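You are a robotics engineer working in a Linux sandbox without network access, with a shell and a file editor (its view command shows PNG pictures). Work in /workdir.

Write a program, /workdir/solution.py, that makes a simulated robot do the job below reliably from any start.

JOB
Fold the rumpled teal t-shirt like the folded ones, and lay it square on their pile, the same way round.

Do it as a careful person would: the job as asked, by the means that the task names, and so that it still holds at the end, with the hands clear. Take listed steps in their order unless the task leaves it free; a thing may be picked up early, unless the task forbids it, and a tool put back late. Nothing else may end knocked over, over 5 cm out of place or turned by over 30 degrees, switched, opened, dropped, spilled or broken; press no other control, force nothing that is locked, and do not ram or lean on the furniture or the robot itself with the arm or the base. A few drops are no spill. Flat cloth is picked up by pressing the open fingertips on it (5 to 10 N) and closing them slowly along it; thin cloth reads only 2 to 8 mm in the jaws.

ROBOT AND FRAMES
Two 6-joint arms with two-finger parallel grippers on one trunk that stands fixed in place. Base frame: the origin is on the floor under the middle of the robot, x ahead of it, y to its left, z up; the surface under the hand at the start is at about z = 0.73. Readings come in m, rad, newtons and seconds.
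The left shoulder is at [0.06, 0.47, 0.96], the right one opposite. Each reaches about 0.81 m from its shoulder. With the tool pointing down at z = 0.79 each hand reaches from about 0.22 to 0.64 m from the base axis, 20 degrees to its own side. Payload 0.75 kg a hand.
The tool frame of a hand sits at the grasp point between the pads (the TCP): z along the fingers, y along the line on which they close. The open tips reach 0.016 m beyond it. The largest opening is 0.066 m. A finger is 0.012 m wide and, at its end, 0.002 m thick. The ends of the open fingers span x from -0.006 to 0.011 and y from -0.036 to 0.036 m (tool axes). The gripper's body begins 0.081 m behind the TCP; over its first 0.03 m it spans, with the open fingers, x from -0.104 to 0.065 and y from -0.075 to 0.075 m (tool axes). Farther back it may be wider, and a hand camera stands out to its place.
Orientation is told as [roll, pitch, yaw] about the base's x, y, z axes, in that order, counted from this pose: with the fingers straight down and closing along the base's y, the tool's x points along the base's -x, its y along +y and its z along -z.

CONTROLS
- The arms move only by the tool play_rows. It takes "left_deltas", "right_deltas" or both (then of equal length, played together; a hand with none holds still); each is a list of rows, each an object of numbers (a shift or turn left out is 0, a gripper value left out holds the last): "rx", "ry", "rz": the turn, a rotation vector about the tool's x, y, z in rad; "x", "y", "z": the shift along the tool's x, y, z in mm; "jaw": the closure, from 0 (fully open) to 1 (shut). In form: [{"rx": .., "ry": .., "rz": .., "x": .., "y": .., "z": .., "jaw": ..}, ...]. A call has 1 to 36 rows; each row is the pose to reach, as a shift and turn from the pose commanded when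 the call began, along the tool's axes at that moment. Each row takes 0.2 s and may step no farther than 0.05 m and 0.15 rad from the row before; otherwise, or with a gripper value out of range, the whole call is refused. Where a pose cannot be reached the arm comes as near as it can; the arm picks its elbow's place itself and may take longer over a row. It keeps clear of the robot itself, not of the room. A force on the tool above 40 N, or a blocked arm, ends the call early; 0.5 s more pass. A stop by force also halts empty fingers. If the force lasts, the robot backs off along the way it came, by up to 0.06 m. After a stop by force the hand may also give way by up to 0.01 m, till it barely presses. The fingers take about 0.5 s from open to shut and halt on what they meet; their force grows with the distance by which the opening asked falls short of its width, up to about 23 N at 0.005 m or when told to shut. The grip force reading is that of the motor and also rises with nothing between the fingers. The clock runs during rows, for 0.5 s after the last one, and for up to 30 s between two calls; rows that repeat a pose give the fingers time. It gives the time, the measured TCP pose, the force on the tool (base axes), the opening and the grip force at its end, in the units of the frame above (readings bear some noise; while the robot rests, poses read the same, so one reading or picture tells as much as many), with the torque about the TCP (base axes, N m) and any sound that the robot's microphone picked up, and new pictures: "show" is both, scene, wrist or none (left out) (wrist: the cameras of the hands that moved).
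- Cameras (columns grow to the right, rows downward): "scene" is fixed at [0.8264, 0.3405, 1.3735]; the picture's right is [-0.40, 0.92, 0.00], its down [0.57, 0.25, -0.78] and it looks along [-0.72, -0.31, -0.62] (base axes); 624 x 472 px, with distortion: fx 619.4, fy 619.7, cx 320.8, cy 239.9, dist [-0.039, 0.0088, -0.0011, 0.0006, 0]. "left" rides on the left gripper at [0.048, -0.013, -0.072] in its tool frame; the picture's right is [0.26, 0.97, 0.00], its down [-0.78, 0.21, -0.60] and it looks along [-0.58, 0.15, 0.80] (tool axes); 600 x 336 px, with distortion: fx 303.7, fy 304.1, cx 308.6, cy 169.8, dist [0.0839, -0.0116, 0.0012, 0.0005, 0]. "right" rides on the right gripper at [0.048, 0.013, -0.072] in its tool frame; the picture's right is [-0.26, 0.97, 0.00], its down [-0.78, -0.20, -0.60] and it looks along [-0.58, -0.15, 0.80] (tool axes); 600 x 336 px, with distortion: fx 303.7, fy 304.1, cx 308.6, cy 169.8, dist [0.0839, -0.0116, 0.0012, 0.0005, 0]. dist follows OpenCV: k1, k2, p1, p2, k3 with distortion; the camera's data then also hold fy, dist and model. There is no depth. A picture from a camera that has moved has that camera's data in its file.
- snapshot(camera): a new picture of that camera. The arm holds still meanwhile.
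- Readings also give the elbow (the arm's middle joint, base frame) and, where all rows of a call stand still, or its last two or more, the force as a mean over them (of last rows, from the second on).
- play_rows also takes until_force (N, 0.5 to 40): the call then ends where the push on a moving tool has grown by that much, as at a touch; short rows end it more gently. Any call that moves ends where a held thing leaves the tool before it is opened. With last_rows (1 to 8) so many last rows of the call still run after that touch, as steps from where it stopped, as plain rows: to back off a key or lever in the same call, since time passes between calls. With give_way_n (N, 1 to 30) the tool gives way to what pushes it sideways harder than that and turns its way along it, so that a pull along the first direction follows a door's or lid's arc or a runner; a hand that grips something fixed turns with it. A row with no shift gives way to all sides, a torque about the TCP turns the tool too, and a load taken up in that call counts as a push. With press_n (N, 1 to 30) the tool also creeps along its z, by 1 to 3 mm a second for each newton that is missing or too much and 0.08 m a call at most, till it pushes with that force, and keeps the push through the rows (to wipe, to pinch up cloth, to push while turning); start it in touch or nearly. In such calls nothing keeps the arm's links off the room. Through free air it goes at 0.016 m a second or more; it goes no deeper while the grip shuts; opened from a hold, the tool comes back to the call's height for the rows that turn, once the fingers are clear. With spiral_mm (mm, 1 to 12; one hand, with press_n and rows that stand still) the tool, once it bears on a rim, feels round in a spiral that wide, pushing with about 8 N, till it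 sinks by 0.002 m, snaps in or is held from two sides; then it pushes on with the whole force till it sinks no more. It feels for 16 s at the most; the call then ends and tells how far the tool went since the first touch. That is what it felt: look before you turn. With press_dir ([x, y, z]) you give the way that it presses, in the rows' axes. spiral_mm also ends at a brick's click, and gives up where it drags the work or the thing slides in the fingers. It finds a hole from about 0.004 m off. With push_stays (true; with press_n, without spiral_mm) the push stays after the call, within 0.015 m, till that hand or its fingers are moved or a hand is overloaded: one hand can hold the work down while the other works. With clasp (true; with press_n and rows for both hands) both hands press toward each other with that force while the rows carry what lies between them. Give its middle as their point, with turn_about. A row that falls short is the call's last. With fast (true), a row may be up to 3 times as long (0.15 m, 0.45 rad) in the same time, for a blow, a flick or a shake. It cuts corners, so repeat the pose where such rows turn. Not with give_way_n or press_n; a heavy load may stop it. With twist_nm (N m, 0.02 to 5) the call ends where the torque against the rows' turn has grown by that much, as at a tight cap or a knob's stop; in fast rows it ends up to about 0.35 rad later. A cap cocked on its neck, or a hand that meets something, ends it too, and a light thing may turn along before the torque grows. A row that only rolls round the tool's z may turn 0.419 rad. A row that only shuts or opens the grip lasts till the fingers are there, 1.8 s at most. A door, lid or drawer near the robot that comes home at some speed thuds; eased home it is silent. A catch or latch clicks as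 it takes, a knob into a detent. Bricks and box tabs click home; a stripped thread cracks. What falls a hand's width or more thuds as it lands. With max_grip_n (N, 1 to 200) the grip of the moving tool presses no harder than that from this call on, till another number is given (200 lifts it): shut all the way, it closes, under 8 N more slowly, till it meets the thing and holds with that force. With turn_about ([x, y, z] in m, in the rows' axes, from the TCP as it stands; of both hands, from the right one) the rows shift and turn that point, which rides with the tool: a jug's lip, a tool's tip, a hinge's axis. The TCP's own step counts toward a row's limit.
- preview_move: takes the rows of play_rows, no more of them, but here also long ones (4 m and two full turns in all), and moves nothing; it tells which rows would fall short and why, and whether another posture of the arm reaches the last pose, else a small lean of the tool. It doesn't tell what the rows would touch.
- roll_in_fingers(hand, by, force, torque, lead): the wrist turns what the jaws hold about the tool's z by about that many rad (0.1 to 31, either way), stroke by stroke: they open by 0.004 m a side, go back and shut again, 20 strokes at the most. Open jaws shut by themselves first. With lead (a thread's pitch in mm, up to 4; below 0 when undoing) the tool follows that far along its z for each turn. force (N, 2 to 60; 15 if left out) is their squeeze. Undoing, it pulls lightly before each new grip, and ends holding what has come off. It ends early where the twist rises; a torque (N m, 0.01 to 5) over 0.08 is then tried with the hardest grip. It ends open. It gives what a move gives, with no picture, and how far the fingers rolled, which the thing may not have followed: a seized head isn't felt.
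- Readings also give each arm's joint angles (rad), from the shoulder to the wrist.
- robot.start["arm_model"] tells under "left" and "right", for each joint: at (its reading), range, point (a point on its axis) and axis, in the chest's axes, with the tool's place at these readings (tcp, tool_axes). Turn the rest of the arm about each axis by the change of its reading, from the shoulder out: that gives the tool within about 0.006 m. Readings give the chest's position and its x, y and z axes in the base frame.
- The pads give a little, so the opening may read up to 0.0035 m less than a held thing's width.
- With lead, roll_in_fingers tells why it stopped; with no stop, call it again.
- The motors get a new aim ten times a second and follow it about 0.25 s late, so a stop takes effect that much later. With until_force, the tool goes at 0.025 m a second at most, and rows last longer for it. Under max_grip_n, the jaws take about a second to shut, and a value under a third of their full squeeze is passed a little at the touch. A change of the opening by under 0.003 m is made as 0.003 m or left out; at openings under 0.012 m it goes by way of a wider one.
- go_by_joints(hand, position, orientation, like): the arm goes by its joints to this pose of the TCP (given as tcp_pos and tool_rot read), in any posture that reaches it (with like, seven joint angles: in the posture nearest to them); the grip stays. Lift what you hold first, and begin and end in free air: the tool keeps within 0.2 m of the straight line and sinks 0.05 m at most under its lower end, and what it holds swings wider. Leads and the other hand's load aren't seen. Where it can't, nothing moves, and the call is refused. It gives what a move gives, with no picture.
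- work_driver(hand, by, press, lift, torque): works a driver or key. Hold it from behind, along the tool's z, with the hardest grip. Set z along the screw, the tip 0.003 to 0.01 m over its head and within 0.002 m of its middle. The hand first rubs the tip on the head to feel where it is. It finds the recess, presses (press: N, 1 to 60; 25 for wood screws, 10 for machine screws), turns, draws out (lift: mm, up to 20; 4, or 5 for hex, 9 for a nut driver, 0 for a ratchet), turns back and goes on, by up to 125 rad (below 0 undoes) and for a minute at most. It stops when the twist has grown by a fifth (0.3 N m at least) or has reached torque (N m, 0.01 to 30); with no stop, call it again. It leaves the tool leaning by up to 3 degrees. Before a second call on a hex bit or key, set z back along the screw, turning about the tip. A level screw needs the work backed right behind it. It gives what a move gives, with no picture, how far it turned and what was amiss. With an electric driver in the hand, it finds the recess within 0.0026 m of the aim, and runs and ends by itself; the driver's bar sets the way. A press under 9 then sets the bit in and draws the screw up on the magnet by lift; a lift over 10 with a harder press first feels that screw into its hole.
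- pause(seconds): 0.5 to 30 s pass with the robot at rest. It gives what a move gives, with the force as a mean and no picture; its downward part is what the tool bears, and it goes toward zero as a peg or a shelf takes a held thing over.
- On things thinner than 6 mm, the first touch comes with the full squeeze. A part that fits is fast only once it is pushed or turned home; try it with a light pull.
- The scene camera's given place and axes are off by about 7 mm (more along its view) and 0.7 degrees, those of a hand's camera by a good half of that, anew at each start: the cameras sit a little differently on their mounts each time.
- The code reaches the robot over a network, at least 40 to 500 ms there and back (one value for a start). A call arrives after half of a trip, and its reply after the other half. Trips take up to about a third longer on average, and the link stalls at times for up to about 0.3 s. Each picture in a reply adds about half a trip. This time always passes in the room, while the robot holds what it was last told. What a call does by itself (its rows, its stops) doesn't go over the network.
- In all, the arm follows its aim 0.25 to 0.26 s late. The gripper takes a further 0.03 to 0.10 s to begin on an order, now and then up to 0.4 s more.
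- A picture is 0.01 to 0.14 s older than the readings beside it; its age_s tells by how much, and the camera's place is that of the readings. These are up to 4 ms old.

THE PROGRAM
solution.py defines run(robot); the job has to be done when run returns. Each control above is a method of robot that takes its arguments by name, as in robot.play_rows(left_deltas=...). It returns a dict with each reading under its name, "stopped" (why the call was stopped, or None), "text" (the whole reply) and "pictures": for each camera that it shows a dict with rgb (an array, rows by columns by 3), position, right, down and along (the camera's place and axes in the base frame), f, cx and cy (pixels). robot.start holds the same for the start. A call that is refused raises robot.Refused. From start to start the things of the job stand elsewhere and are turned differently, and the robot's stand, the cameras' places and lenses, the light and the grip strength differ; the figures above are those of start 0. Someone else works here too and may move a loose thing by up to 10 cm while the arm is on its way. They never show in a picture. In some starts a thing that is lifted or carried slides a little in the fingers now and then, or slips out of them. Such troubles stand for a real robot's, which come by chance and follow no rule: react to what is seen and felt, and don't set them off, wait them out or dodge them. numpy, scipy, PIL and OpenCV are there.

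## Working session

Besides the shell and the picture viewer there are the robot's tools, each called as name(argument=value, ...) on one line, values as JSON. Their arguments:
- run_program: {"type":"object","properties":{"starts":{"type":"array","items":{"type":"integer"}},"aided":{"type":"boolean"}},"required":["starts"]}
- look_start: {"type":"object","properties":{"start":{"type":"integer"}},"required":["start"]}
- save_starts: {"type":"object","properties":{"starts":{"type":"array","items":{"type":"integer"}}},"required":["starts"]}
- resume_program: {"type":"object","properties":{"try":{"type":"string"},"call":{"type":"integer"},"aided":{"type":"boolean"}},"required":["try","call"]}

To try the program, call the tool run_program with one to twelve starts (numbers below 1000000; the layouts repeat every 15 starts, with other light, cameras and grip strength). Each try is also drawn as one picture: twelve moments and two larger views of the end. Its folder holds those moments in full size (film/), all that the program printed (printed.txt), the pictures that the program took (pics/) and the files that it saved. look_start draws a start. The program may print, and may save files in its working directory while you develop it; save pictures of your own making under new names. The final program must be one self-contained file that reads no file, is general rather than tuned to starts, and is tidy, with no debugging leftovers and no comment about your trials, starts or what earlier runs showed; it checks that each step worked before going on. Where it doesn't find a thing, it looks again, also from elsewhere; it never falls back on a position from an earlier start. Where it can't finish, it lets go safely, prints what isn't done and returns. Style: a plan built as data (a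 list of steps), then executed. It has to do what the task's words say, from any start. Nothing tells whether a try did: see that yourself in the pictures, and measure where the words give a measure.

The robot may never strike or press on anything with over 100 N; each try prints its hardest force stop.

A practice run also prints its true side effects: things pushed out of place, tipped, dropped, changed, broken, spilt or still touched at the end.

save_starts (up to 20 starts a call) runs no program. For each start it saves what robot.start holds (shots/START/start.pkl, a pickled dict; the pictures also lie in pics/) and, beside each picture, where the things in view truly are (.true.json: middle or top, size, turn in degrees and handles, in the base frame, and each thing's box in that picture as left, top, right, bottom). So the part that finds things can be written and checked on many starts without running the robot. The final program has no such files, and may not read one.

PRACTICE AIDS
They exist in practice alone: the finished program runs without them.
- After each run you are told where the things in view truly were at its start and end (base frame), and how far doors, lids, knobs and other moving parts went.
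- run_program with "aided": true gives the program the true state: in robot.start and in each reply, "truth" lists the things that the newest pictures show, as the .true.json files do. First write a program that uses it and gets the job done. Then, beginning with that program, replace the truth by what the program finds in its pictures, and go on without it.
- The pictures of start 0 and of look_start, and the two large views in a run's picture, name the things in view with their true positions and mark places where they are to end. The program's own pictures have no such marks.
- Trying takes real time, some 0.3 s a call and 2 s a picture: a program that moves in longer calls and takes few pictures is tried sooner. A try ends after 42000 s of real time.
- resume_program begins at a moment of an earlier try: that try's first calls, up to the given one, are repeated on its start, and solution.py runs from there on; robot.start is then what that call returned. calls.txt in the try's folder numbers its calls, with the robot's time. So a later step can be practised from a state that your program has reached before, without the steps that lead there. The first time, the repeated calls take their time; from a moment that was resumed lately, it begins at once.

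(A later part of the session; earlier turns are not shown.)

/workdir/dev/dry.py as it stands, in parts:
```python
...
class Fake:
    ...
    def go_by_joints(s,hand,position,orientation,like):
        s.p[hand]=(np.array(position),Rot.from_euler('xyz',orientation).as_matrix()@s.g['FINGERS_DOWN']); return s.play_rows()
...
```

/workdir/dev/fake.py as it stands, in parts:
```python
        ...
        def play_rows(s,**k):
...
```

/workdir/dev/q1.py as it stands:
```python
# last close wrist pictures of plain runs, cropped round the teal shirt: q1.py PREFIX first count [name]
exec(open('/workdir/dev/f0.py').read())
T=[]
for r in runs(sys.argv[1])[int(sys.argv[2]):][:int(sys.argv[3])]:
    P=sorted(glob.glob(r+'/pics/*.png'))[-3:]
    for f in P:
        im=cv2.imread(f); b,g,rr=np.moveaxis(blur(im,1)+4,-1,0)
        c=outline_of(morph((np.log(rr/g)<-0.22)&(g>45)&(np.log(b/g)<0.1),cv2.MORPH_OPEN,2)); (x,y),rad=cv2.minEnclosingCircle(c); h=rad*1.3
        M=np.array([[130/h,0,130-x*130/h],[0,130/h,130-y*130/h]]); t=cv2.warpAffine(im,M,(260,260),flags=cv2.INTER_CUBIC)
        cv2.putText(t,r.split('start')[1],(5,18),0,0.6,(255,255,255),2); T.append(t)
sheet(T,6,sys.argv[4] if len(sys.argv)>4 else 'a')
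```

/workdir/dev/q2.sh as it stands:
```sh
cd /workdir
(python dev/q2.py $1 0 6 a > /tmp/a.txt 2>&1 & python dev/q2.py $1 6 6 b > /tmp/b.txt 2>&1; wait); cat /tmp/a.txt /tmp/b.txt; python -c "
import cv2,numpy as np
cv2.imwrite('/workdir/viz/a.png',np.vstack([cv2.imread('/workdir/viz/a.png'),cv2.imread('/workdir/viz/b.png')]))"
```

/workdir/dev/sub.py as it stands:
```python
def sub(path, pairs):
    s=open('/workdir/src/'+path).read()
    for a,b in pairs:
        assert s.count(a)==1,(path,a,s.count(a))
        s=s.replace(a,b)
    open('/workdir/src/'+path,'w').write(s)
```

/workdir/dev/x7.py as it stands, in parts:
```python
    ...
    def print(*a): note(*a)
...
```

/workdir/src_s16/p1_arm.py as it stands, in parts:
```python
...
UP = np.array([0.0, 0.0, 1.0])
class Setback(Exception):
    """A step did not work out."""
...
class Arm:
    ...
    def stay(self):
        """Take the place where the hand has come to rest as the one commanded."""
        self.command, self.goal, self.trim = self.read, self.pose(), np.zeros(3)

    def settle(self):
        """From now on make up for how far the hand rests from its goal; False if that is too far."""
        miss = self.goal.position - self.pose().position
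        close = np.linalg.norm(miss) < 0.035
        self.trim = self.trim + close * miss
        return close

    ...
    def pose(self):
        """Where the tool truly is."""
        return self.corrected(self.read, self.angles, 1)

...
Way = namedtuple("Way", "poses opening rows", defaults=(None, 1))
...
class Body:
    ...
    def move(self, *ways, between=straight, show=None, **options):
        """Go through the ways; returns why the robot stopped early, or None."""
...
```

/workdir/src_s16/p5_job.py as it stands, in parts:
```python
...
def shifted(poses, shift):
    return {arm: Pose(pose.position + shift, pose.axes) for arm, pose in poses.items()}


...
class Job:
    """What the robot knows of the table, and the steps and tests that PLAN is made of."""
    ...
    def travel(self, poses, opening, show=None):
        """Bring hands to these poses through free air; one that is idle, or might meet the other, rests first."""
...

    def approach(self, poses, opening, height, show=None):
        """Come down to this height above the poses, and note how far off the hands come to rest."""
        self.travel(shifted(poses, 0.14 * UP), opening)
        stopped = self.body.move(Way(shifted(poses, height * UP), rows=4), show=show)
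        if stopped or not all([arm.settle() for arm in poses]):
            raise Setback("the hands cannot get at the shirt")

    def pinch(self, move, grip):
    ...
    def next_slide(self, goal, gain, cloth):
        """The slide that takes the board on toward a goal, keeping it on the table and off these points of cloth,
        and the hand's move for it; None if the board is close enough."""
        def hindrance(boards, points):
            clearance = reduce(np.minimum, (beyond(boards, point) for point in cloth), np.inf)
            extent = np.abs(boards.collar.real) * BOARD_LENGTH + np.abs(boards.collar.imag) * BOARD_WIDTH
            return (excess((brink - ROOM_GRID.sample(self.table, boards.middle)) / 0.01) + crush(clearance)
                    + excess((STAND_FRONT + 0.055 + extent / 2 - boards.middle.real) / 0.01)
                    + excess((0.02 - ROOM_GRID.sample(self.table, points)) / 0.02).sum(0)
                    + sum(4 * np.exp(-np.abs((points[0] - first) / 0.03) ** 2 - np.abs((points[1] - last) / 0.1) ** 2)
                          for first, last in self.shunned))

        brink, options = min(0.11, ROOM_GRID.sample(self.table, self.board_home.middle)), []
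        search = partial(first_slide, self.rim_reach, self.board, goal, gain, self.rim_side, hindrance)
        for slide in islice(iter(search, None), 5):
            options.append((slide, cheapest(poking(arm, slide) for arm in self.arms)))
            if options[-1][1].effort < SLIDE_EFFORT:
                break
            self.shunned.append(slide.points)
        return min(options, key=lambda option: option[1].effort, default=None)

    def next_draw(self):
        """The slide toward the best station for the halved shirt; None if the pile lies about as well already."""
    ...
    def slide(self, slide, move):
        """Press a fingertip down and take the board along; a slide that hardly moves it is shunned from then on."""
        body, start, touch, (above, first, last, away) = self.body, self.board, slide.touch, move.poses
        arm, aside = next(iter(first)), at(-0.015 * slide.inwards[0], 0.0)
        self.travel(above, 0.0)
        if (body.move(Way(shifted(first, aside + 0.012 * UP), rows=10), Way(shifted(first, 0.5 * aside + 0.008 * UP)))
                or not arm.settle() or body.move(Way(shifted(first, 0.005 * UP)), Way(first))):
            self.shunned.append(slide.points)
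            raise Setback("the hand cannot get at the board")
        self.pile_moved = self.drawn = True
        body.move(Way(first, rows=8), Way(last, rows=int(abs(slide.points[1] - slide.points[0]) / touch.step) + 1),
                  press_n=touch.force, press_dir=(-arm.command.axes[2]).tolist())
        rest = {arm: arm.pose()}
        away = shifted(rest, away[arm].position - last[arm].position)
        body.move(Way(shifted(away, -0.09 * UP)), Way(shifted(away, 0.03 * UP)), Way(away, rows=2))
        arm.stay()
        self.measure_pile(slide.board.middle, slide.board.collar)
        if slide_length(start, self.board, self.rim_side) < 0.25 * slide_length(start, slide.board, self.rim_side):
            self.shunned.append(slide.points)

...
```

resume_program(try="051_start349", call=113)

```text
start 349: the program ran to its end; ended at 453 s after 8 calls; force stops 0; side effects: pile board was pushed out of place; picture: runs/052_start349/film.png
truly, at the start (base frame, m): small teal t-shirt middle [0.448, -0.013, 0.762], its own corners (two of the hem, then the upper outer ends) [[0.386, -0.063, 0.731], [0.441, -0.014, 0.731], [0.546, -0.064, 0.731], [0.359, 0.017, 0.731]], the middle of its top edge [0.529, 0.017, 0.735], 21% lying open
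truly, at the end (base frame, m): small teal t-shirt middle [0.45, -0.194, 0.786], its own corners (two of the hem, then the upper outer ends) [[0.563, -0.156, 0.764], [0.487, -0.269, 0.782], [0.465, -0.192, 0.787], [0.576, -0.082, 0.738]], the middle of its top edge [0.507, -0.3, 0.781], 39% lying open; folded orange t-shirt middle [0.46, -0.201, 0.769], turned -130.0 degrees; folded yellow t-shirt middle [0.474, -0.204, 0.748], turned -132.0 degrees; linen board middle [0.466, -0.193, 0.734], turned -133.0 degrees
axes: [[1.0, 0.0, 0.0], [0.0, 1.0, 0.0], [0.0, 0.0, 1.0]]
preview every row is in reach
-10 time_s: 450.4
left_tcp_pos: [0.4231, -0.0991, 0.8647]
left_tool_rot: [-0.07, -0.628, -0.608]
left_ft_force: [3.2, -4.1, 4.4]
left_moment: [0.25, 0.23, 0.08]
left_gripper_width: 0.0424
left_grasp_force: 0.0
left_joint angles: [1.061, 0.899, 0.0, 0.922, -0.293, 0.738, 0.588]
left_elbow: [0.1929, 0.2331, 1.1001]
right_tcp_pos: [0.5583, -0.2024, 0.8497]
right_tool_rot: [-0.005, 0.056, -0.593]
right_ft_force: [0.5, 0.2, 4.4]
right_moment: [-0.06, 0.27, -0.04]
right_gripper_width: 0.0441
right_grasp_force: 0.1
right_joint angles: [0.476, 0.922, 0.0, 0.799, 0.047, 1.452, 1.063]
right_elbow: [0.304, -0.344, 1.0941]
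left joints allow a turn about the tool's z of: [3.665, -2.443]
chest position: [0.0001, -0.0002, 0.96]
chest axes: [[1.0, 0.0, 0.0], [0.0, 1.0, 0.0], [0.0, 0.0, 1.0]]
preview every row is in reach
-10 time_s: 451.7
left_tcp_pos: [0.4231, -0.099, 0.8543]
left_tool_rot: [-0.068, -0.627, -0.607]
left_ft_force: [3.1, -4.9, 4.5]
left_moment: [0.26, 0.23, 0.15]
left_gripper_width: 0.0424
left_grasp_force: 0.0
left_joint angles: [1.061, 0.913, 0.0, 0.93, -0.302, 0.717, 0.6]
left_elbow: [0.194, 0.231, 1.096]
right_tcp_pos: [0.558, -0.2026, 0.8495]
right_tool_rot: [-0.005, 0.056, -0.593]
right_ft_force: [2.4, 0.2, 3.3]
right_moment: [-0.06, 0.25, 0.0]
right_gripper_width: 0.0441
right_grasp_force: 0.0
right_joint angles: [0.476, 0.922, 0.0, 0.801, 0.047, 1.452, 1.063]
right_elbow: [0.304, -0.344, 1.0941]
left joints allow a turn about the tool's z of: [3.665, -2.443]
chest position: [0.0001, -0.0002, 0.96]
chest axes: [[1.0, 0.0, 0.0], [0.0, 1.0, 0.0], [0.0, 0.0, 1.0]]
preview every row is in reach
-10 time_s: 453.1
left_tcp_pos: [0.4228, -0.0995, 0.8441]
left_tool_rot: [-0.07, -0.628, -0.609]
left_ft_force: [2.9, -5.4, 4.3]
left_moment: [0.27, 0.21, 0.09]
left_gripper_width: 0.0424
left_grasp_force: 0.0
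left_joint angles: [1.061, 0.927, 0.0, 0.939, -0.309, 0.696, 0.607]
left_elbow: [0.194, 0.2291, 1.0928]
right_tcp_pos: [0.5578, -0.2026, 0.8491]
right_tool_rot: [-0.005, 0.056, -0.593]
right_ft_force: [0.2, -0.3, 3.7]
right_moment: [-0.04, 0.26, -0.04]
right_gripper_width: 0.0441
right_grasp_force: 0.0
right_joint angles: [0.476, 0.922, 0.0, 0.801, 0.047, 1.452, 1.063]
right_elbow: [0.304, -0.344, 1.0941]
left joints allow a turn about the tool's z of: [3.665, -2.443]
chest position: [0.0001, -0.0002, 0.96]
chest axes: [[1.0, 0.0, 0.0], [0.0, 1.0, 0.0], [0.0, 0.0, 1.0]]
```

```bash
cd /workdir && cat src/p*.py > solution.py && ls -t runs | head -2
```

```text
052_start349
051_start349
```

```bash
cd /workdir && head -c 4500 runs/052_start349/printed.txt
```

```text
time_s: 447.6
left_tcp_pos: [0.4237, -0.0987, 0.8748]
left_tool_rot: [-0.07, -0.626, -0.606]
left_ft_force: [3.4, -5.4, 4.7]
left_moment: [0.22, 0.21, 0.08]
left_gripper_width: 0.0424
left_grasp_force: 0.2
left_joint angles: [1.059, 0.888, 0.0, 0.908, -0.283, 0.764, 0.576]
left_elbow: [0.192, 0.2341, 1.1029]
right_tcp_pos: [0.5584, -0.2022, 0.8515]
right_tool_rot: [-0.002, 0.056, -0.593]
right_ft_force: [3.8, 1.6, 3.2]
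right_moment: [-0.08, 0.28, -0.02]
right_gripper_width: 0.0441
right_grasp_force: 0.2
right_joint angles: [0.476, 0.92, 0.0, 0.796, 0.049, 1.456, 1.063]
right_elbow: [0.304, -0.344, 1.0941]
left joints allow a turn about the tool's z of: [3.665, -2.443]
right joints allow a turn about the tool's z of: [1.92, -4.014]
chest position: [0.0001, -0.0002, 0.96]
chest axes: [[1.0, 0.0, 0.0], [0.0, 1.0, 0.0], [0.0, 0.0, 1.0]]
{'stopped': None, 'time_s': 447.6, 'left_tcp_pos': [0.4237, -0.0987, 0.8748], 'left_tool_rot': [-0.07, -0.626, -0.606], 'left_ft_force': [3.4, -5.4, 4.7], 'left_moment': [0.22, 0.21, 0.08], 'left_gripper_width': 0.0424, 'left_grasp_force': 0.2, 'left_joint angles': [1.059, 0.888, 0.0, 0.908, -0.283, 0.764, 0.576], 'left_elbow': [0.192, 0.2341, 1.1029], 'right_tcp_pos': [0.5584, -0.2022, 0.8515], 'right_tool_rot': [-0.002, 0.056, -0.593], 'right_ft_force': [3.8, 1.6, 3.2], 'right_moment': [-0.08, 0.28, -0.02], 'right_gripper_width': 0.0441, 'right_grasp_force': 0.2, 'right_joint angles': [0.476, 0.92, 0.0, 0.796, 0.049, 1.456, 1.063], 'right_elbow': [0.304, -0.344, 1.0941], "left joints allow a turn about the tool's z of": [3.665, -2.443], "right joints allow a turn about the tool's z of": [1.92, -4.014], 'chest position': [0.0001, -0.0002, 0.96], 'chest axes': [[1.0, 0.0, 0.0], [0.0, 1.0, 0.0], [0.0, 0.0, 1.0]]}
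preview every row is in reach
0 time_s: 448.9
left_tcp_pos: [0.4233, -0.0989, 0.8736]
left_tool_rot: [-0.07, -0.626, -0.607]
left_ft_force: [1.1, -4.2, 4.0]
left_mean force: [2.18, -3.57, 4.33]
left_moment: [0.21, 0.2, 0.08]
left_gripper_width: 0.0424
left_grasp_force: 0.2
left_joint angles: [1.059, 0.888, 0.0, 0.909, -0.284, 0.761, 0.578]
left_elbow: [0.192, 0.2341, 1.1029]
right_tcp_pos: [0.5585, -0.2024, 0.8502]
right_tool_rot: [-0.004, 0.056, -0.593]
right_ft_force: [1.9, 0.6, 3.5]
right_mean force: [3.29, 1.17, 3.99]
right_moment: [-0.06, 0.29, -0.03]
right_gripper_width: 0.0441
right_grasp_force: 0.0
right_joint angles: [0.476, 0.92, 0.0, 0.799, 0.047, 1.452, 1.063]
right_elbow: [0.304, -0.344, 1.0941]
left joints allow a turn about the tool's z of: [3.665, -2.443]
chest position: [0.0001, -0.0002, 0.96]
chest axes: [[1.0, 0.0, 0.0], [0.0, 1.0, 0.0], [0.0, 0.0, 1.0]]
preview every row is in reach
-10 time_s: 450.4
left_tcp_pos: [0.4231, -0.0991, 0.8647]
left_tool_rot: [-0.07, -0.628, -0.608]
left_ft_force: [3.2, -4.1, 4.4]
left_moment: [0.25, 0.23, 0.08]
left_gripper_width: 0.0424
left_grasp_force: 0.0
left_joint angles: [1.061, 0.899, 0.0, 0.922, -0.293, 0.738, 0.588]
left_elbow: [0.1929, 0.2331, 1.1001]
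right_tcp_pos: [0.5583, -0.2024, 0.8497]
right_tool_rot: [-0.005, 0.056, -0.593]
right_ft_force: [0.5, 0.2, 4.4]
right_moment: [-0.06, 0.27, -0.04]
right_gripper_width: 0.0441
right_grasp_force: 0.1
right_joint angles: [0.476, 0.922, 0.0, 0.799, 0.047, 1.452, 1.063]
right_elbow: [0.304, -0.344, 1.0941]
left joints allow a turn about the tool's z of: [3.665, -2.443]
chest position: [0.0001, -0.0002, 0.96]
chest axes: [[1.0, 0.0, 0.0], [0.0, 1.0, 0.0], [0.0, 0.0, 1.0]]
preview every row is in reach
-10 time_s: 451.7
left_tcp_pos: [0.4231, -0.099, 0.8543]
left_tool_rot: [-0.068, -0.627, -0.607]
left_ft_force: [3.1, -4.9, 4.5]
left_moment: [0.26, 0.23, 0.15]
left_gripper_width: 0.0424
left_grasp_force: 0.0
left_joint angles: [1.061, 0.913, 0.0, 0.93, -0.302, 0.717, 0.6]
left_elbow: [0.194, 0.231, 1.096]
right_tcp_pos: [0.558, -0.2026, 0.8495]
right_tool_rot: [-0.005, 0.056, -0.593]
right_ft_force: [2.4, 0.2, 3.3]
right_moment: [-0.06, 0.25, 0.0]
right_gripper_width: 0.0441
right_grasp_force: 0.0
right_joint angles: [0.476, 0.922, 0.0, 0.801, 0.047, 1.452, 1.063]
right_elbow: [0.304, -0.344, 1.0941]
left joints allow a turn about the tool's z of: [3.665, -2.443]
chest position: [0.0001, -0.0002, 0.96]
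chest axes: [[1.0, 0.0, 0.0], [0.0, 1.0, 0.0], [0.0, 0.0, 1.0]]
preview every row is in reach
-10 time_s: 453.1
left_tcp_pos: [0.4228, -0.0995, 0.8441]
left_tool_rot: [-0.07, -0.628, -0.609]
left_ft_force: [2.9, -5.4, 4.3]
left_moment: [0.27, 0.21, 0.09]
left_gripper_width: 0.0424
```

```bash
cd /workdir && cat > solution.py <<'EOF'
import numpy as np
from scipy.spatial.transform import Rotation
def run(robot):
    r = robot.start
    P, rot = np.array(r["left_tcp_pos"]), r["left_tool_rot"]
    axes = Rotation.from_euler("xyz", rot).as_matrix() @ np.diag([-1.0, 1, -1])
    def go(dz, n):
        d = axes.T @ np.array([0, 0, dz])
        return robot.play_rows(left_deltas=[dict(x=float(d[0]*k/n), y=float(d[1]*k/n), z=float(d[2]*k/n)) for k in range(1, n+1)])
    for k in range(6):
        r = go(10, 1); print("up", 10*(k+1), np.round(1000*(np.array(r["left_tcp_pos"])-P), 1))
    r = robot.go_by_joints(hand="left", position=(P+[0,0,0.105]).tolist(), orientation=rot)
    print("by joints", np.round(1000*(np.array(r["left_tcp_pos"])-P), 1))
    r = go(-105, 4); print("down to P", np.round(1000*(np.array(r["left_tcp_pos"])-P), 1))
EOF
```

```text
(no output)
```

resume_program(try="051_start349", call=113)

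```text
start 349: the program ran to its end; ended at 456 s after 8 calls; force stops 0; side effects: pile board was pushed out of place; picture: runs/053_start349/film.png
truly, at the start (base frame, m): small teal t-shirt middle [0.448, -0.013, 0.762], its own corners (two of the hem, then the upper outer ends) [[0.386, -0.063, 0.731], [0.441, -0.014, 0.731], [0.546, -0.064, 0.731], [0.359, 0.017, 0.731]], the middle of its top edge [0.529, 0.017, 0.735], 21% lying open
truly, at the end (base frame, m): small teal t-shirt middle [0.45, -0.194, 0.786], its own corners (two of the hem, then the upper outer ends) [[0.563, -0.156, 0.764], [0.487, -0.269, 0.782], [0.465, -0.192, 0.787], [0.576, -0.082, 0.738]], the middle of its top edge [0.507, -0.3, 0.781], 39% lying open; folded orange t-shirt middle [0.46, -0.201, 0.769], turned -130.0 degrees; folded yellow t-shirt middle [0.474, -0.204, 0.748], turned -132.0 degrees; linen board middle [0.466, -0.193, 0.734], turned -133.0 degrees
up 10 [-1.6  2.1 -2.6]
up 20 [-2.8  3.3 -1.6]
up 30 [-3.1  3.9  1.9]
up 40 [-2.9  3.1  9.1]
up 50 [-3.   2.9 15.5]
up 60 [-2.9  2.5 22.3]
by joints [-2.1  0.4 70.6]
down to P [-2.5  0.  -5.1]
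```

```bash
cd /workdir && cat src/p*.py > solution.py && cat runs/$(ls -t runs | head -1)/printed.txt
```

```text
up 10 [-1.6  2.1 -2.6]
up 20 [-2.8  3.3 -1.6]
up 30 [-3.1  3.9  1.9]
up 40 [-2.9  3.1  9.1]
up 50 [-3.   2.9 15.5]
up 60 [-2.9  2.5 22.3]
by joints [-2.1  0.4 70.6]
down to P [-2.5  0.  -5.1]
```

```bash
cd /workdir && grep -c "cannot get at" runs/04[5-9]*/printed.txt runs/05[01]*/printed.txt | grep -v ":0"; python - <<'EOF'
exec(open('/workdir/dev/sub.py').read())
sub('p5_job.py',[
('''    def approach(self, poses, opening, height, show=None):
        """Come down to this height above the poses, and note how far off the hands come to rest."""
        self.travel(shifted(poses, 0.14 * UP), opening)
        stopped = self.body.move(Way(shifted(poses, height * UP), rows=4), show=show)
        if stopped or not all([arm.settle() for arm in poses]):
            raise Setback("the hands cannot get at the shirt")
''','''    def rise(self, poses, *before):
        """Take hands up into free air and count afresh from there. They rest closest to their command from above."""
        self.body.move(*before, Way(shifted(poses, 0.03 * UP)), Way(poses, rows=2))
        for arm in poses:
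            arm.stay()

    def approach(self, poses, opening, height, show=None):
        """Come down to this height above the poses, and note how far off the hands come to rest."""
        above = shifted(poses, 0.14 * UP)
        self.travel(above, opening)
        stopped = self.body.move(Way(shifted(poses, height * UP), rows=4), show=show)
        if stopped or not all([arm.settle() for arm in poses]):
            self.rise(above)
            raise Setback("the hands cannot get at the shirt")
'''),
('''            self.shunned.append(slide.points)
            raise Setback("the hand cannot get at the board")
''','''            self.shunned.append(slide.points)
            self.rise(above)
            raise Setback("the hand cannot get at the board")
'''),
('''        body.move(Way(shifted(away, -0.09 * UP)), Way(shifted(away, 0.03 * UP)), Way(away, rows=2))
        arm.stay()
''','''        self.rise(away, Way(shifted(away, -0.09 * UP)))
'''),
])
EOF
diff -r src src_s16; grep -n "def poking" -A22 src/p4_plan.py; cat dev/g1.sh; sed -n 1,60p dev/g1.py
```

```text
runs/051_start349/printed.txt:6
diff -r src/p5_job.py src_s16/p5_job.py
298,303d297
<     def rise(self, poses, *before):
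<         """Take hands up into free air and count afresh from there. They rest closest to their command from above."""
<         self.body.move(*before, Way(shifted(poses, 0.03 * UP)), Way(poses, rows=2))
<         for arm in poses:
<             arm.stay()
< 
306,307c300
<         above = shifted(poses, 0.14 * UP)
<         self.travel(above, opening)
---
>         self.travel(shifted(poses, 0.14 * UP), opening)
310d302
<             self.rise(above)
681d672
<             self.rise(above)
688c679,680
<         self.rise(away, Way(shifted(away, -0.09 * UP)))
---
>         body.move(Way(shifted(away, -0.09 * UP)), Way(shifted(away, 0.03 * UP)), Way(away, rows=2))
>         arm.stay()
356:def poking(arm, slide):
357-    """A move in one attitude: down with the shut fingers on the slide's first point, along to its last, and up."""
358-    axes, awkward, lift = rim_attitudes(slide.inwards, 19)
359-    ends = np.array([(-0.006, 0.0, FINGERTIP), (0.011, 0.0, FINGERTIP)]) @ np.swapaxes(axes, -1, -2)
360-    end = np.take_along_axis(ends, ends[..., 2].argmin(-1)[:, None, None], 1)[:, 0]
361-    way = at(np.linspace(*slide.points, 4), slide.touch.z)[:, None] - end
362-    pressed = way[[0, -1]] - 0.02 * UP
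363-    way = np.r_[way[:1] + lift, way, way[-1:] + lift]
364-    angles = arm.solve(way, axes)[0]
365-    cost = (arm.strain(way, axes).sum(0) + arm.strain(pressed, axes, 0.0).sum(0) + awkward
366-            + 0.02 * ((angles[0] - arm.angles) ** 2).sum(1)
367-            + 10 * excess(np.abs(np.diff(angles, axis=0)) - 1).sum((0, 2)))
368-    best = cost.argmin()
369-    return Move(cost[best], slide.points, [{arm: Pose(position, axes[best])} for position in way[[0, 1, -2, -1], best]])
cd /workdir
(OUT=a python dev/g1.py $1 $2 $3 $4 > /tmp/a.txt 2>&1 &  OUT=b python dev/g1.py $5 $6 $7 $8 > /tmp/b.txt 2>&1; wait); cat /tmp/a.txt /tmp/b.txt | grep -v "^   BAD" | cut -c1-600; python -c "
import cv2,numpy as np
cv2.imwrite('/workdir/viz/a.png',np.vstack([cv2.imread('/workdir/viz/a.png'),cv2.imread('/workdir/viz/b.png')]))"
# synthetic pipeline through the planner
exec(open('/workdir/dev/f0.py').read())
sys.path.insert(0,'/workdir/dev'); from dry import Fake
def synth(poly,emblem=None,z=0.735):
    c=_Cloth.__new__(_Cloth); g=CLOTH_GRID; i=(np.array(poly)-g.low)/g.cell
    m=cv2.fillPoly(np.zeros(g.shape,np.uint8),[np.round(np.stack([i.imag,i.real],1)).astype(np.int32)],1)>0
    c.mask=c.firm=m; c.area=m.sum()*4e-6; c.whole=True; c.middle=g.points[m].mean(); c.depth=g.depth(m); c.outline=evenly(g.place_of(outline_of(m))); c.emblem=emblem; c.z=z
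    return c
_Cloth.has_moved=lambda s,*v:False
def shirt(hem,way,cut=0):
    h=np.array([cut+0.159j,0.29+0.159j,0.27+0.21j,0.34+0.24j,0.395+0.15j,0.43+0.055j,0.42])-cut
    return hem+way*np.r_[h,h.conj()[::-1]]
T=[]; FS=first_slide
if os.environ.get('SL'): SLANTS=np.radians(eval(os.environ['SL']))
R=[r for r in runs('011') if len(sys.argv)<2 or r[-3:] in sys.argv[1:]]
for r in R:
    log,arms,views=load(r); S=state(r); V=views(4,5,6)
    f=Fake(globals(),log[0]); job=Job(f); job.table=S['table']; job.pile=job.home=Folded(*S['pile']); job.board=job.board_home=Folded(job.pile.middle+job.pile.collar*(0.005+0.005j),job.pile.collar,0.21,0.25,0.738); job.views_from(OVERVIEWS[-1:])
    for a in job.arms: a.walls=far_edges(job.table)
    job.cloth=Cloth(V,0.75); t0=time.time(); job.rim_reach; print('rim %.0fs '%(time.time()-t0),end='')
    t=Tile(V,0.52-0.08j,0.52,0.73,380,r[-3:]); t.line(ROOM_GRID.place_of(outline_of(job.room()>0)),(255,255,255),True)
    M=[]; P=job.pinch; CA=job.carry
    def perform(move,*a,**k): M.append(move); print('  %.1f+%.0f'%(move.effort,move.drawback),'(%.0fs)'%(time.time()-t0),end=''); P(move._replace(effort=0),*a,**k)
    def carry(*a,**k): CA(*a,**k); job.views_from(OVERVIEWS)
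    job.pinch=perform; job.carry=carry; print(r[-3:],'eff %.1f'%job.pinch_effort(*job.cloth.tips(0.024),LOOSE),end='')
    def frame():
        h,p=M[-1].holds[-1],M[-1].holds[-2]; return h.middle,unit(p.middle-h.middle),h.line
    def setf(hem,way,cut=0,col=(0,0,255)):
        p=shirt(hem,way,cut); job.cloth=synth(p,hem+way*(0.284-cut)); t.line(p,col,True); return Front(job.cloth,hem+way*(0.43-cut),way)
    if not job.is_at_hand():
        t0=time.time(); tips=job.cloth.tips(0.024); job.fetch(); a,b=M[-1].holds[0].middle,M[-1].holds[-1].middle; t.line([a,b],(0,255,255)); o=max(tips,key=lambda p:abs(p-a))
        if abs(o-b)>0.44: o=b+0.44*unit(o-b)
        job.cloth=synth([b,(o+b)/2+0.2j*(o-b),o,(o+b)/2-0.2j*(o-b)])
    t0=time.time(); job.shake_out(); m,a,l=frame(); t.line(m+a*np.array([0.22j,-0.22j,0.25-0.16j,0.25+0.16j]),(0,0,0),True)
    job.hem=m+a*np.array([0.25-0.159j,0.25+0.159j]); job.cloth.emblem=None; hem=job.hem; job.cloth=synth(m+a*np.array([0.22j,-0.22j,0.27-0.1j,0.15+0.1j])); t0=time.time(); job.turn_out(); job.hem=hem
    t0=time.time(); job.lay_flat(); m,a,l=frame(); job.front=setf(m,a)
    t0=time.time(); job.halve(); m,a,l=frame(); job.half=setf(m-0.02*a,a,0.2,(0,255,0)); t.dot([flat(tip_of(x,M[-1].holds[-1])) for x in job.arms],(0,255,0))
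    rnd=np.random.default_rng(1); SL=job.slide; last=[None]
    def slide(sl,mv):
        e=sl.board
        last[0]=e._replace(middle=e.middle+0.004*complex(*rnd.normal(size=2)),collar=e.collar*np.exp(0.04j*rnd.normal())); t.line(mv.holds,(255,0,255) if job.on_pile else (255,255,0))
        print(' [%s%.0f%s %.2f,%.2f %.0f]'%('PD'[sl.touch is DRAG]+next(iter(mv.poses[0])).name[0],mv.effort,'*'*len(job.shunned),e.middle.real,e.middle.imag,np.degrees(np.angle(e.collar))),end=''); job.shunned.clear(); SL(sl,mv)
    def measure(near,collar=None):
        if last[0]: job.pile,job.board=carried(job.pile,job.board,last[0]),last[0]
        job.views_from(OVERVIEWS[-1:])
    NS=job.next_slide
    def ns(goal,gain=0,cloth=()):
        if gain: print(' <%.0f %.2f,%.2f %.0f>'%(gain,goal.middle.real,goal.middle.imag,np.degrees(np.angle(goal.collar))),end='')
        return NS(goal,gain,cloth)
    job.next_slide=ns
    job.slide=slide; job.measure_pile=measure; print('\n    ',end='')
    job.draw_pile(); st=job.pile; t.line(box(st),(0,128,255),True); t.line([st.middle,st.middle+0.1*st.collar],(0,128,255))
    print(' clear %.3f'%beyond(st,job.cloth.outline).min(),end='')
    t0=time.time(); job.stack()
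    for arm,col in zip(job.arms,((255,0,0),(0,0,255))): t.dot([flat(tip_of(arm,M[-1].holds[k])) for k in (0,-1)],col)
    h=M[-1].holds[-1]; side=int(np.sign(((h.middle-st.middle)/st.collar).imag)); job.loose=-side
    job.cloth=synth(shirt(st.middle+st.collar*(-0.116+0.038j*side),st.collar,0.2),st.middle+st.collar*(-0.03+0.038j*side)); job.on_pile=True; t0=time.time(); job.tuck(); job.cloth=synth(box(st._replace(width=0.185,length=0.22)),st.middle+st.collar*-0.03); job.package=job.cloth.folded(st.collar*np.exp(0.01j))._replace(collar=st.collar*np.exp(0.1j)); job.pat(); job.stack()
    print('\n    ',end=''); job.return_pile(); print(' home',job.is_pile_home(),'%.3f'%abs(job.board.middle-job.board_home.middle),end=''); print('  bad',f.bad,'t',round(f.t),'mem',__import__('resource').getrusage(0).ru_maxrss//1024,flush=True); T.append(t)
sheet(T,4,os.environ.get('OUT','a'))
```

```bash
cd /workdir && cat src/p*.py > solution.py && cat >> solution.py <<'EOF'


def run(robot):
    job = Job(robot)
    poses = shifted({arm: arm.pose() for arm in job.arms}, -0.035 * UP)
    job.body.left.trim = 0.047 * UP
    for attempt in range(2):
        try:
            job.approach(poses, 0.04, 0.035)
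            print("reached; trims", [np.round(1000 * arm.trim, 1) for arm in job.arms])
        except Setback as setback:
            print("setback:", setback)
EOF
```

```text
(no output)
```

resume_program(try="051_start349", call=113)

```text
start 349: the program ran to its end; ended at 463 s after 6 calls; force stops 0; side effects: pile board was pushed out of place; picture: runs/054_start349/film.png
truly, at the start (base frame, m): small teal t-shirt middle [0.448, -0.013, 0.762], its own corners (two of the hem, then the upper outer ends) [[0.386, -0.063, 0.731], [0.441, -0.014, 0.731], [0.546, -0.064, 0.731], [0.359, 0.017, 0.731]], the middle of its top edge [0.529, 0.017, 0.735], 21% lying open
truly, at the end (base frame, m): small teal t-shirt middle [0.45, -0.194, 0.786], its own corners (two of the hem, then the upper outer ends) [[0.563, -0.156, 0.764], [0.487, -0.269, 0.782], [0.465, -0.192, 0.787], [0.576, -0.082, 0.738]], the middle of its top edge [0.507, -0.3, 0.781], 39% lying open; folded orange t-shirt middle [0.46, -0.201, 0.769], turned -130.0 degrees; folded yellow t-shirt middle [0.474, -0.204, 0.748], turned -132.0 degrees; linen board middle [0.466, -0.193, 0.734], turned -133.0 degrees
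setback: the hands cannot get at the shirt
reached; trims [array([ -1.3,   5.3, -14.1]), array([-2.6, -1.8, -9. ])]
```

```bash
cd /workdir && cat src/p*.py > solution.py && awk 'length>120' solution.py | wc -l; time bash dev/g1.sh 109 "" "" "" 105 "" "" ""
```

```text
0
rim 3s 109 eff 1.0  1.4+7 (4s)  0.8+7 (4s)  2.0+0 (6s)  1.2+19 (25s)
     <3437 0.44,-0.16 -44> [Dr1 0.64,-0.37 41] <2053 0.44,-0.16 -44> [Dr1 0.54,-0.29 17] <627 0.44,-0.16 -44> [Dr1 0.45,-0.19 -1] <49 0.44,-0.16 -44> [Dl1 0.49,-0.19 -7] <74 0.44,-0.16 -44> [Pr2 0.52,-0.27 -2] <255 0.44,-0.16 -44> [Dr1 0.45,-0.19 -9] <24 0.44,-0.16 -44> [Pr1 0.52,-0.23 -28] <72 0.44,-0.16 -44> [Pr3 0.45,-0.17 -50] clear 0.024  6.7+1 (1s)  0.5+0 (0s)  0.9+1 (1s)
     <12 0.80,-0.35 46> [Pr1 0.55,-0.27 -33] <12 0.80,-0.35 46> [Pr1 0.65,-0.31 -6] <12 0.80,-0.35 46> [Pr2 0.76,-0.28 22] <12 0.80,-0.35 46> [Dr2 0.71,-0.30 28] <12 0.80,-0.35 46> [Pr1 0.80,-0.35 51] home True 0.005  bad 0 t 459 mem 398
rim 4s 105 eff 2.6  3.2+5 (4s)  3.0+4 (4s)  2.0+0 (6s)  2.5+10 (24s)
     <1790 0.54,-0.14 110> [Dr2 0.63,-0.21 50] <624 0.54,-0.14 110> [Pr1 0.73,-0.23 81] <805 0.54,-0.14 110> [Dr4 0.60,-0.19 107] <80 0.54,-0.14 110> [Dr1 0.54,-0.15 110] clear 0.034  2.7+1 (1s)  2.1+0 (1s)  38.5+2 (2s)   BAD row left 0 [ 0.584 -0.044  0.808] [-0.78  1.22  0.52  0.04  0.65 -0.06] 0.598

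     <12 0.76,-0.23 50> [Pr1 0.63,-0.15 89] <12 0.76,-0.23 50> [Pr3 0.75,-0.22 81] <12 0.76,-0.23 50> [Dr1 0.65,-0.19 52] <12 0.76,-0.23 50> [Pr4 0.76,-0.23 51] home True 0.010  bad 15 t 375 mem 398
real	1m21.116s
user	2m12.544s
sys	0m5.689s
```

```bash
cd /workdir && cat src/p*.py > solution.py && cp -r src src_s17 && python -c "import ast;ast.parse(open('solution.py').read())" && tail -14 solution.py
```

```text
    return left


def run(robot):
    job = Job(robot)
    left = execute(job, PLAN)
    try:
        if left and job.pile_moved and not job.is_pile_home():
            job.return_pile()
        job.travel({arm: posture(arm, *OVERVIEWS[-1]) for arm in job.arms}, JAW_SPAN)
    except (Setback, robot.Refused) as setback:
        print(f"  setback: {setback}")
        job.withdraw()
    print("Not done: " + "; ".join(step.name for step in left) if left else "Done: the shirt lies folded on the pile.")
```

run_program(starts=[400,401,402,403,405,407,408,409,410,411,412,413])

```text
start 400: the program ran to its end; ended at 624 s after 178 calls; force stops 3, the hardest at 58 N; side effects: none; picture: runs/055_start400/film.png
truly, at the start (base frame, m): small teal t-shirt middle [0.431, 0.09, 0.762], its own corners (two of the hem, then the upper outer ends) [[0.356, 0.118, 0.731], [0.426, 0.096, 0.731], [0.436, -0.02, 0.731], [0.412, 0.183, 0.731]], the middle of its top edge [0.498, 0.036, 0.735], 21% lying open; folded orange t-shirt middle [0.479, -0.411, 0.769], turned -93.0 degrees
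truly, at the end (base frame, m): small teal t-shirt middle [0.479, -0.429, 0.792], its own corners (two of the hem, then the upper outer ends) [[0.489, -0.353, 0.781], [0.559, -0.446, 0.784], [0.497, -0.407, 0.783], [0.507, -0.364, 0.786]], the middle of its top edge [0.598, -0.419, 0.781], 31% lying open
shake it out until its hem shows
lay it flat and face up
fold it in half
draw the pile within reach of both hands
lay it on the pile with one side folded under
fold the other side under
pat it flat
slide the pile back to its place
Done: the shirt lies folded on the pile.

start 401: the program ran to its end; ended at 654 s after 171 calls; force stops 0; side effects: none; picture: runs/055_start401/film.png
truly, at the start (base frame, m): small teal t-shirt middle [0.495, 0.141, 0.762], its own corners (two of the hem, then the upper outer ends) [[0.424, 0.105, 0.731], [0.488, 0.141, 0.731], [0.58, 0.07, 0.731], [0.414, 0.19, 0.731]], the middle of its top edge [0.581, 0.153, 0.735], 21% lying open; folded orange t-shirt middle [0.442, -0.314, 0.769], turned -91.0 degrees; folded yellow t-shirt middle [0.452, -0.313, 0.748], turned -94.0 degrees; linen board middle [0.448, -0.31, 0.734], turned -93.0 degrees
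truly, at the end (base frame, m): small teal t-shirt middle [0.442, -0.32, 0.791], its own corners (two of the hem, then the upper outer ends) [[0.519, -0.296, 0.781], [0.523, -0.339, 0.781], [0.453, -0.292, 0.783], [0.485, -0.316, 0.783]], the middle of its top edge [0.56, -0.32, 0.782], 30% lying open
bring the shirt within reach of both hands
shake it out until its hem shows
lay it flat and face up
fold it in half
draw the pile within reach of both hands
lay it on the pile with one side folded under
fold the other side under
pat it flat
slide the pile back to its place
Done: the shirt lies folded on the pile.

start 402: the program ran to its end; ended at 690 s after 173 calls; force stops 0; side effects: none; picture: runs/055_start402/film.png
truly, at the start (base frame, m): small teal t-shirt middle [0.343, -0.004, 0.762], its own corners (two of the hem, then the upper outer ends) [[0.264, 0.002, 0.731], [0.337, 0.0, 0.731], [0.379, -0.109, 0.731], [0.299, 0.079, 0.731]], the middle of its top edge [0.423, -0.038, 0.735], 20% lying open; folded orange t-shirt middle [0.378, -0.515, 0.769], turned -90.0 degrees; folded yellow t-shirt middle [0.388, -0.512, 0.748], turned -93.0 degrees; linen board middle [0.383, -0.51, 0.734], turned -92.0 degrees
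truly, at the end (base frame, m): small teal t-shirt middle [0.361, -0.523, 0.794], its own corners (two of the hem, then the upper outer ends) [[0.39, -0.442, 0.784], [0.435, -0.542, 0.782], [0.393, -0.478, 0.781], [0.401, -0.482, 0.797]], the middle of its top edge [0.478, -0.544, 0.781], 30% lying open
shake it out until its hem shows
lay it flat and face up
fold it in half
draw the pile within reach of both hands
lay it on the pile with one side folded under
fold the other side under
pat it flat
slide the pile back to its place
Done: the shirt lies folded on the pile.

start 403: the program ran to its end; ended at 525 s after 140 calls; force stops 0; side effects: none; picture: runs/055_start403/film.png
truly, at the start (base frame, m): small teal t-shirt middle [0.343, 0.196, 0.762], its own corners (two of the hem, then the upper outer ends) [[0.263, 0.198, 0.731], [0.336, 0.2, 0.731], [0.384, 0.094, 0.731], [0.294, 0.277, 0.731]], the middle of its top edge [0.425, 0.167, 0.735], 21% lying open; folded orange t-shirt middle [0.379, -0.308, 0.769], turned -90.0 degrees; folded yellow t-shirt middle [0.389, -0.305, 0.748], turned -93.0 degrees; linen board middle [0.384, -0.304, 0.734], turned -91.0 degrees
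truly, at the end (base frame, m): small teal t-shirt middle [0.381, -0.313, 0.794], its own corners (two of the hem, then the upper outer ends) [[0.411, -0.264, 0.781], [0.47, -0.338, 0.781], [0.395, -0.285, 0.78], [0.403, -0.255, 0.781]], the middle of its top edge [0.498, -0.305, 0.781], 30% lying open; folded orange t-shirt middle [0.39, -0.307, 0.769], turned -87.0 degrees
truly, parts that move: coffee mill crank turns from 0 (shut) to 360 (open) degrees: -0 at the start, -0 to -0 on the way, -0 at the end; coffee mill drawer slides from 0 (shut) to 70 (open) mm: -0 at the start, -0 to -0 on the way, -0 at the end; pepper mill crank turns from 0 (shut) to 360 (open) degrees: 0 at the start, 0 to 0 on the way, 0 at the end
shake it out until its hem shows
lay it flat and face up
fold it in half
draw the pile within reach of both hands
lay it on the pile with one side folded under
fold the other side under
pat it flat
slide the pile back to its place
Done: the shirt lies folded on the pile.

start 405: the program ran to its end; ended at 641 s after 178 calls; force stops 0; side effects: none; picture: runs/055_start405/film.png
truly, at the start (base frame, m): small teal t-shirt middle [0.417, 0.136, 0.762], its own corners (two of the hem, then the upper outer ends) [[0.346, 0.1, 0.731], [0.409, 0.137, 0.731], [0.502, 0.066, 0.731], [0.335, 0.184, 0.731]], the middle of its top edge [0.503, 0.15, 0.735], 20% lying open; pepper mill middle [0.523, 0.679, 0.96], turned 45.0 degrees; coffee mill middle [0.721, 0.537, 0.982], turned 45.0 degrees
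truly, at the end (base frame, m): small teal t-shirt middle [0.776, -0.245, 0.793], its own corners (two of the hem, then the upper outer ends) [[0.813, -0.187, 0.795], [0.837, -0.22, 0.789], [0.791, -0.221, 0.788], [0.782, -0.19, 0.787]], the middle of its top edge [0.867, -0.159, 0.781], 31% lying open
truly, parts that move: coffee mill drawer slides from 0 (shut) to 70 (open) mm: -0 at the start, -0 to -0 on the way, -0 at the end
shake it out until its hem shows
lay it flat and face up
fold it in half
draw the pile within reach of both hands
lay it on the pile with one side folded under
fold the other side under
pat it flat
slide the pile back to its place
Done: the shirt lies folded on the pile.

start 407: the program ran to its end; ended at 932 s after 246 calls; force stops 1, the hardest at 45 N; side effects: none; picture: runs/055_start407/film.png
truly, at the start (base frame, m): small teal t-shirt middle [0.329, -0.015, 0.762], its own corners (two of the hem, then the upper outer ends) [[0.251, -0.007, 0.731], [0.323, -0.011, 0.731], [0.362, -0.121, 0.731], [0.288, 0.07, 0.731]], the middle of its top edge [0.408, -0.051, 0.735], 21% lying open
truly, at the end (base frame, m): small teal t-shirt middle [0.367, -0.523, 0.793], its own corners (two of the hem, then the upper outer ends) [[0.365, -0.498, 0.784], [0.461, -0.566, 0.785], [0.469, -0.501, 0.781], [0.377, -0.471, 0.78]], the middle of its top edge [0.489, -0.475, 0.781], 31% lying open
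shake it out until its hem shows
lay it flat and face up
fold it in half
draw the pile within reach of both hands
lay it on the pile with one side folded under
fold the other side under
lay it on the pile with one side folded under
fold the other side under
pat it flat
lay it on the pile with one side folded under
fold the other side under
pat it flat
slide the pile back to its place
Done: the shirt lies folded on the pile.

start 408: the program ran to its end; ended at 505 s after 143 calls; force stops 0; side effects: none; picture: runs/055_start408/film.png
truly, at the start (base frame, m): small teal t-shirt middle [0.379, 0.023, 0.762], its own corners (two of the hem, then the upper outer ends) [[0.301, 0.007, 0.731], [0.371, 0.025, 0.731], [0.442, -0.068, 0.731], [0.313, 0.091, 0.731]], the middle of its top edge [0.465, 0.013, 0.735], 21% lying open; folded orange t-shirt middle [0.409, -0.518, 0.769], turned -89.0 degrees; folded yellow t-shirt middle [0.419, -0.514, 0.748], turned -91.0 degrees; linen board middle [0.414, -0.513, 0.734], turned -90.0 degrees
truly, at the end (base frame, m): small teal t-shirt middle [0.411, -0.525, 0.792], its own corners (two of the hem, then the upper outer ends) [[0.476, -0.483, 0.79], [0.474, -0.541, 0.786], [0.444, -0.49, 0.781], [0.437, -0.499, 0.785]], the middle of its top edge [0.533, -0.512, 0.781], 32% lying open
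shake it out until its hem shows
lay it flat and face up
fold it in half
draw the pile within reach of both hands
lay it on the pile with one side folded under
fold the other side under
pat it flat
slide the pile back to its place
Done: the shirt lies folded on the pile.

start 409: the program ran to its end; ended at 729 s after 200 calls; force stops 0; side effects: none; picture: runs/055_start409/film.png
truly, at the start (base frame, m): small teal t-shirt middle [0.448, -0.013, 0.762], its own corners (two of the hem, then the upper outer ends) [[0.386, -0.063, 0.731], [0.441, -0.014, 0.731], [0.546, -0.064, 0.731], [0.359, 0.017, 0.731]], the middle of its top edge [0.529, 0.017, 0.735], 21% lying open
truly, at the end (base frame, m): small teal t-shirt middle [0.776, -0.371, 0.794], its own corners (two of the hem, then the upper outer ends) [[0.771, -0.307, 0.781], [0.847, -0.336, 0.782], [0.781, -0.351, 0.782], [0.795, -0.288, 0.78]], the middle of its top edge [0.872, -0.305, 0.785], 30% lying open
truly, parts that move: coffee mill drawer slides from 0 (shut) to 70 (open) mm: -0 at the start, -0 to -0 on the way, -0 at the end; pepper mill crank turns from 0 (shut) to 360 (open) degrees: 0 at the start, 0 to 0 on the way, 0 at the end
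shake it out until its hem shows
lay it flat and face up
fold it in half
draw the pile within reach of both hands
lay it on the pile with one side folded under
fold the other side under
pat it flat
slide the pile back to its place
Done: the shirt lies folded on the pile.

start 410: the program ran to its end; ended at 592 s after 159 calls; force stops 0; side effects: none; picture: runs/055_start410/film.png
truly, at the start (base frame, m): small teal t-shirt middle [0.391, 0.019, 0.762], its own corners (two of the hem, then the upper outer ends) [[0.316, -0.006, 0.731], [0.384, 0.02, 0.731], [0.465, -0.064, 0.731], [0.319, 0.079, 0.731]], the middle of its top edge [0.478, 0.018, 0.735], 21% lying open; folded orange t-shirt middle [0.378, -0.513, 0.769], turned -88.0 degrees; folded yellow t-shirt middle [0.388, -0.508, 0.748], turned -91.0 degrees; linen board middle [0.383, -0.508, 0.734], turned -89.0 degrees
truly, at the end (base frame, m): small teal t-shirt middle [0.373, -0.529, 0.794], its own corners (two of the hem, then the upper outer ends) [[0.376, -0.45, 0.785], [0.42, -0.583, 0.799], [0.394, -0.517, 0.796], [0.399, -0.452, 0.781]], the middle of its top edge [0.496, -0.51, 0.781], 31% lying open
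truly, parts that move: pepper mill crank turns from 0 (shut) to 360 (open) degrees: 0 at the start, 0 to 0 on the way, 0 at the end; coffee mill drawer slides from 0 (shut) to 70 (open) mm: -0 at the start, -0 to -0 on the way, -0 at the end
shake it out until its hem shows
lay it flat and face up
fold it in half
draw the pile within reach of both hands
lay it on the pile with one side folded under
fold the other side under
pat it flat
slide the pile back to its place
Done: the shirt lies folded on the pile.

start 411: the program ran to its end; ended at 671 s after 185 calls; force stops 0; side effects: none; picture: runs/055_start411/film.png
truly, at the start (base frame, m): small teal t-shirt middle [0.402, 0.015, 0.762], its own corners (two of the hem, then the upper outer ends) [[0.325, 0.035, 0.731], [0.396, 0.02, 0.731], [0.419, -0.094, 0.731], [0.373, 0.105, 0.731]], the middle of its top edge [0.475, -0.032, 0.735], 21% lying open
truly, at the end (base frame, m): small teal t-shirt middle [0.375, -0.524, 0.792], its own corners (two of the hem, then the upper outer ends) [[0.437, -0.481, 0.796], [0.463, -0.55, 0.781], [0.39, -0.482, 0.78], [0.419, -0.505, 0.788]], the middle of its top edge [0.496, -0.528, 0.781], 31% lying open
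shake it out until its hem shows
lay it flat and face up
fold it in half
draw the pile within reach of both hands
lay it on the pile with one side folded under
fold the other side under
pat it flat
slide the pile back to its place
Done: the shirt lies folded on the pile.

start 412: the program ran to its end; ended at 721 s after 202 calls; force stops 1, the hardest at 40 N; side effects: none; picture: runs/055_start412/film.png
truly, at the start (base frame, m): small teal t-shirt middle [0.47, -0.016, 0.762], its own corners (two of the hem, then the upper outer ends) [[0.445, -0.091, 0.731], [0.464, -0.021, 0.731], [0.58, -0.005, 0.731], [0.378, -0.039, 0.731]], the middle of its top edge [0.521, 0.054, 0.735], 21% lying open
truly, at the end (base frame, m): small teal t-shirt middle [0.76, -0.379, 0.793], its own corners (two of the hem, then the upper outer ends) [[0.827, -0.299, 0.781], [0.829, -0.424, 0.781], [0.827, -0.403, 0.786], [0.799, -0.399, 0.781]], the middle of its top edge [0.853, -0.314, 0.781], 28% lying open
truly, parts that move: coffee mill drawer slides from 0 (shut) to 70 (open) mm: -0 at the start, -0 to -0 on the way, -0 at the end; pepper mill crank turns from 0 (shut) to 360 (open) degrees: 0 at the start, 0 to 0 on the way, 0 at the end
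shake it out until its hem shows
lay it flat and face up
lay it flat and face up
fold it in half
draw the pile within reach of both hands
lay it on the pile with one side folded under
fold the other side under
pat it flat
slide the pile back to its place
Done: the shirt lies folded on the pile.

start 413: the program ran to its end; ended at 558 s after 155 calls; force stops 0; side effects: none; picture: runs/055_start413/film.png
truly, at the start (base frame, m): small teal t-shirt middle [0.351, 0.192, 0.762], its own corners (two of the hem, then the upper outer ends) [[0.275, 0.168, 0.731], [0.343, 0.194, 0.731], [0.422, 0.108, 0.731], [0.279, 0.253, 0.731]], the middle of its top edge [0.437, 0.19, 0.735], 21% lying open; folded orange t-shirt middle [0.37, -0.31, 0.769], turned -89.0 degrees; folded yellow t-shirt middle [0.38, -0.305, 0.748], turned -91.0 degrees; linen board middle [0.375, -0.305, 0.734], turned -90.0 degrees
truly, at the end (base frame, m): small teal t-shirt middle [0.375, -0.311, 0.796], its own corners (two of the hem, then the upper outer ends) [[0.403, -0.276, 0.781], [0.455, -0.341, 0.787], [0.399, -0.304, 0.79], [0.411, -0.257, 0.789]], the middle of its top edge [0.494, -0.315, 0.779], 29% lying open; folded orange t-shirt middle [0.379, -0.309, 0.769], turned -91.0 degrees
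truly, parts that move: coffee mill crank turns from 0 (shut) to 360 (open) degrees: -0 at the start, -0 to -0 on the way, -0 at the end; coffee mill drawer slides from 0 (shut) to 70 (open) mm: -0 at the start, -0 to -0 on the way, -0 at the end
shake it out until its hem shows
lay it flat and face up
fold it in half
draw the pile within reach of both hands
lay it on the pile with one side folded under
fold the other side under
pat it flat
slide the pile back to its place
Done: the shirt lies folded on the pile.
```

```bash
cd /workdir && bash dev/q2.sh 055 2>&1 | tail -30; python dev/q1.py 055 0 12 b 2>&1 | tail -5; ls -la viz/a.png viz/b.png
```

```text
400 cal 26 hem 3 neck -11 R 11 L 1 | size 196x219 turn -2 out 2 | ctr (0.484-0.427j) board 8mm 3deg pile 19mm rel (9-5j)
401 cal 26 hem -7 neck -1 R 18 L -2 | size 201x218 turn -1 out 3 | ctr (0.444-0.325j) board 1mm 0deg pile 5mm rel (6+0j)
402 cal 26 hem -5 neck -3 R 4 L -0 | size 189x218 turn 0 out 3 | ctr (0.367-0.519j) board 15mm -10deg pile 8mm rel (9-2j)
403 cal 26 hem -5 neck 1 R 11 L 0 | size 199x219 turn 2 out 2 | ctr (0.39-0.31j) board 11mm 2deg pile 11mm rel (1-2j)
405 cal 26 hem 5 neck -8 R -1 L 5 | size 187x222 turn 2 out 5 | ctr (0.77-0.246j) board 4mm -0deg pile 12mm rel (3-8j)
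407 cal 26 hem 18 neck 8 R 9 L -13 | size 180x244 turn 2 out 4 | ctr (0.381-0.517j) board 7mm 3deg pile 15mm rel (22-4j)
408 cal 26 hem 7 neck -4 R 4 L 10 | size 195x229 turn -2 out 4 | ctr (0.416-0.529j) board 10mm 4deg pile 18mm rel (6-6j)
409 cal 26 hem 8 neck -5 R 2 L 3 | size 189x229 turn -2 out 4 | ctr (0.779-0.365j) board 16mm -5deg pile 10mm rel (7-2j)
410 cal 26 hem 6 neck -10 R 8 L 1 | size 192x221 turn -1 out 5 | ctr (0.39-0.521j) board 3mm 0deg pile 16mm rel (12-5j)
411 cal 26 hem 10 neck -19 R 11 L -1 | size 194x216 turn 1 out 3 | ctr (0.373-0.525j) board 1mm 3deg pile 16mm rel (14-5j)
412 cal 26 hem -10 neck -3 R -7 L 8 | size 184x210 turn -1 out 7 | ctr (0.762-0.378j) board 20mm -6deg pile 16mm rel -11j
413 cal 26 hem 1 neck 6 R 7 L -0 | size 187x229 turn 0 out 7 | ctr (0.385-0.312j) board 5mm -4deg pile 9mm rel (5-2j)
-rw-r--r-- 1 agent agent 2182037 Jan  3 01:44 viz/a.png
-rw-r--r-- 1 agent agent 3703970 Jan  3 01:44 viz/b.png
```

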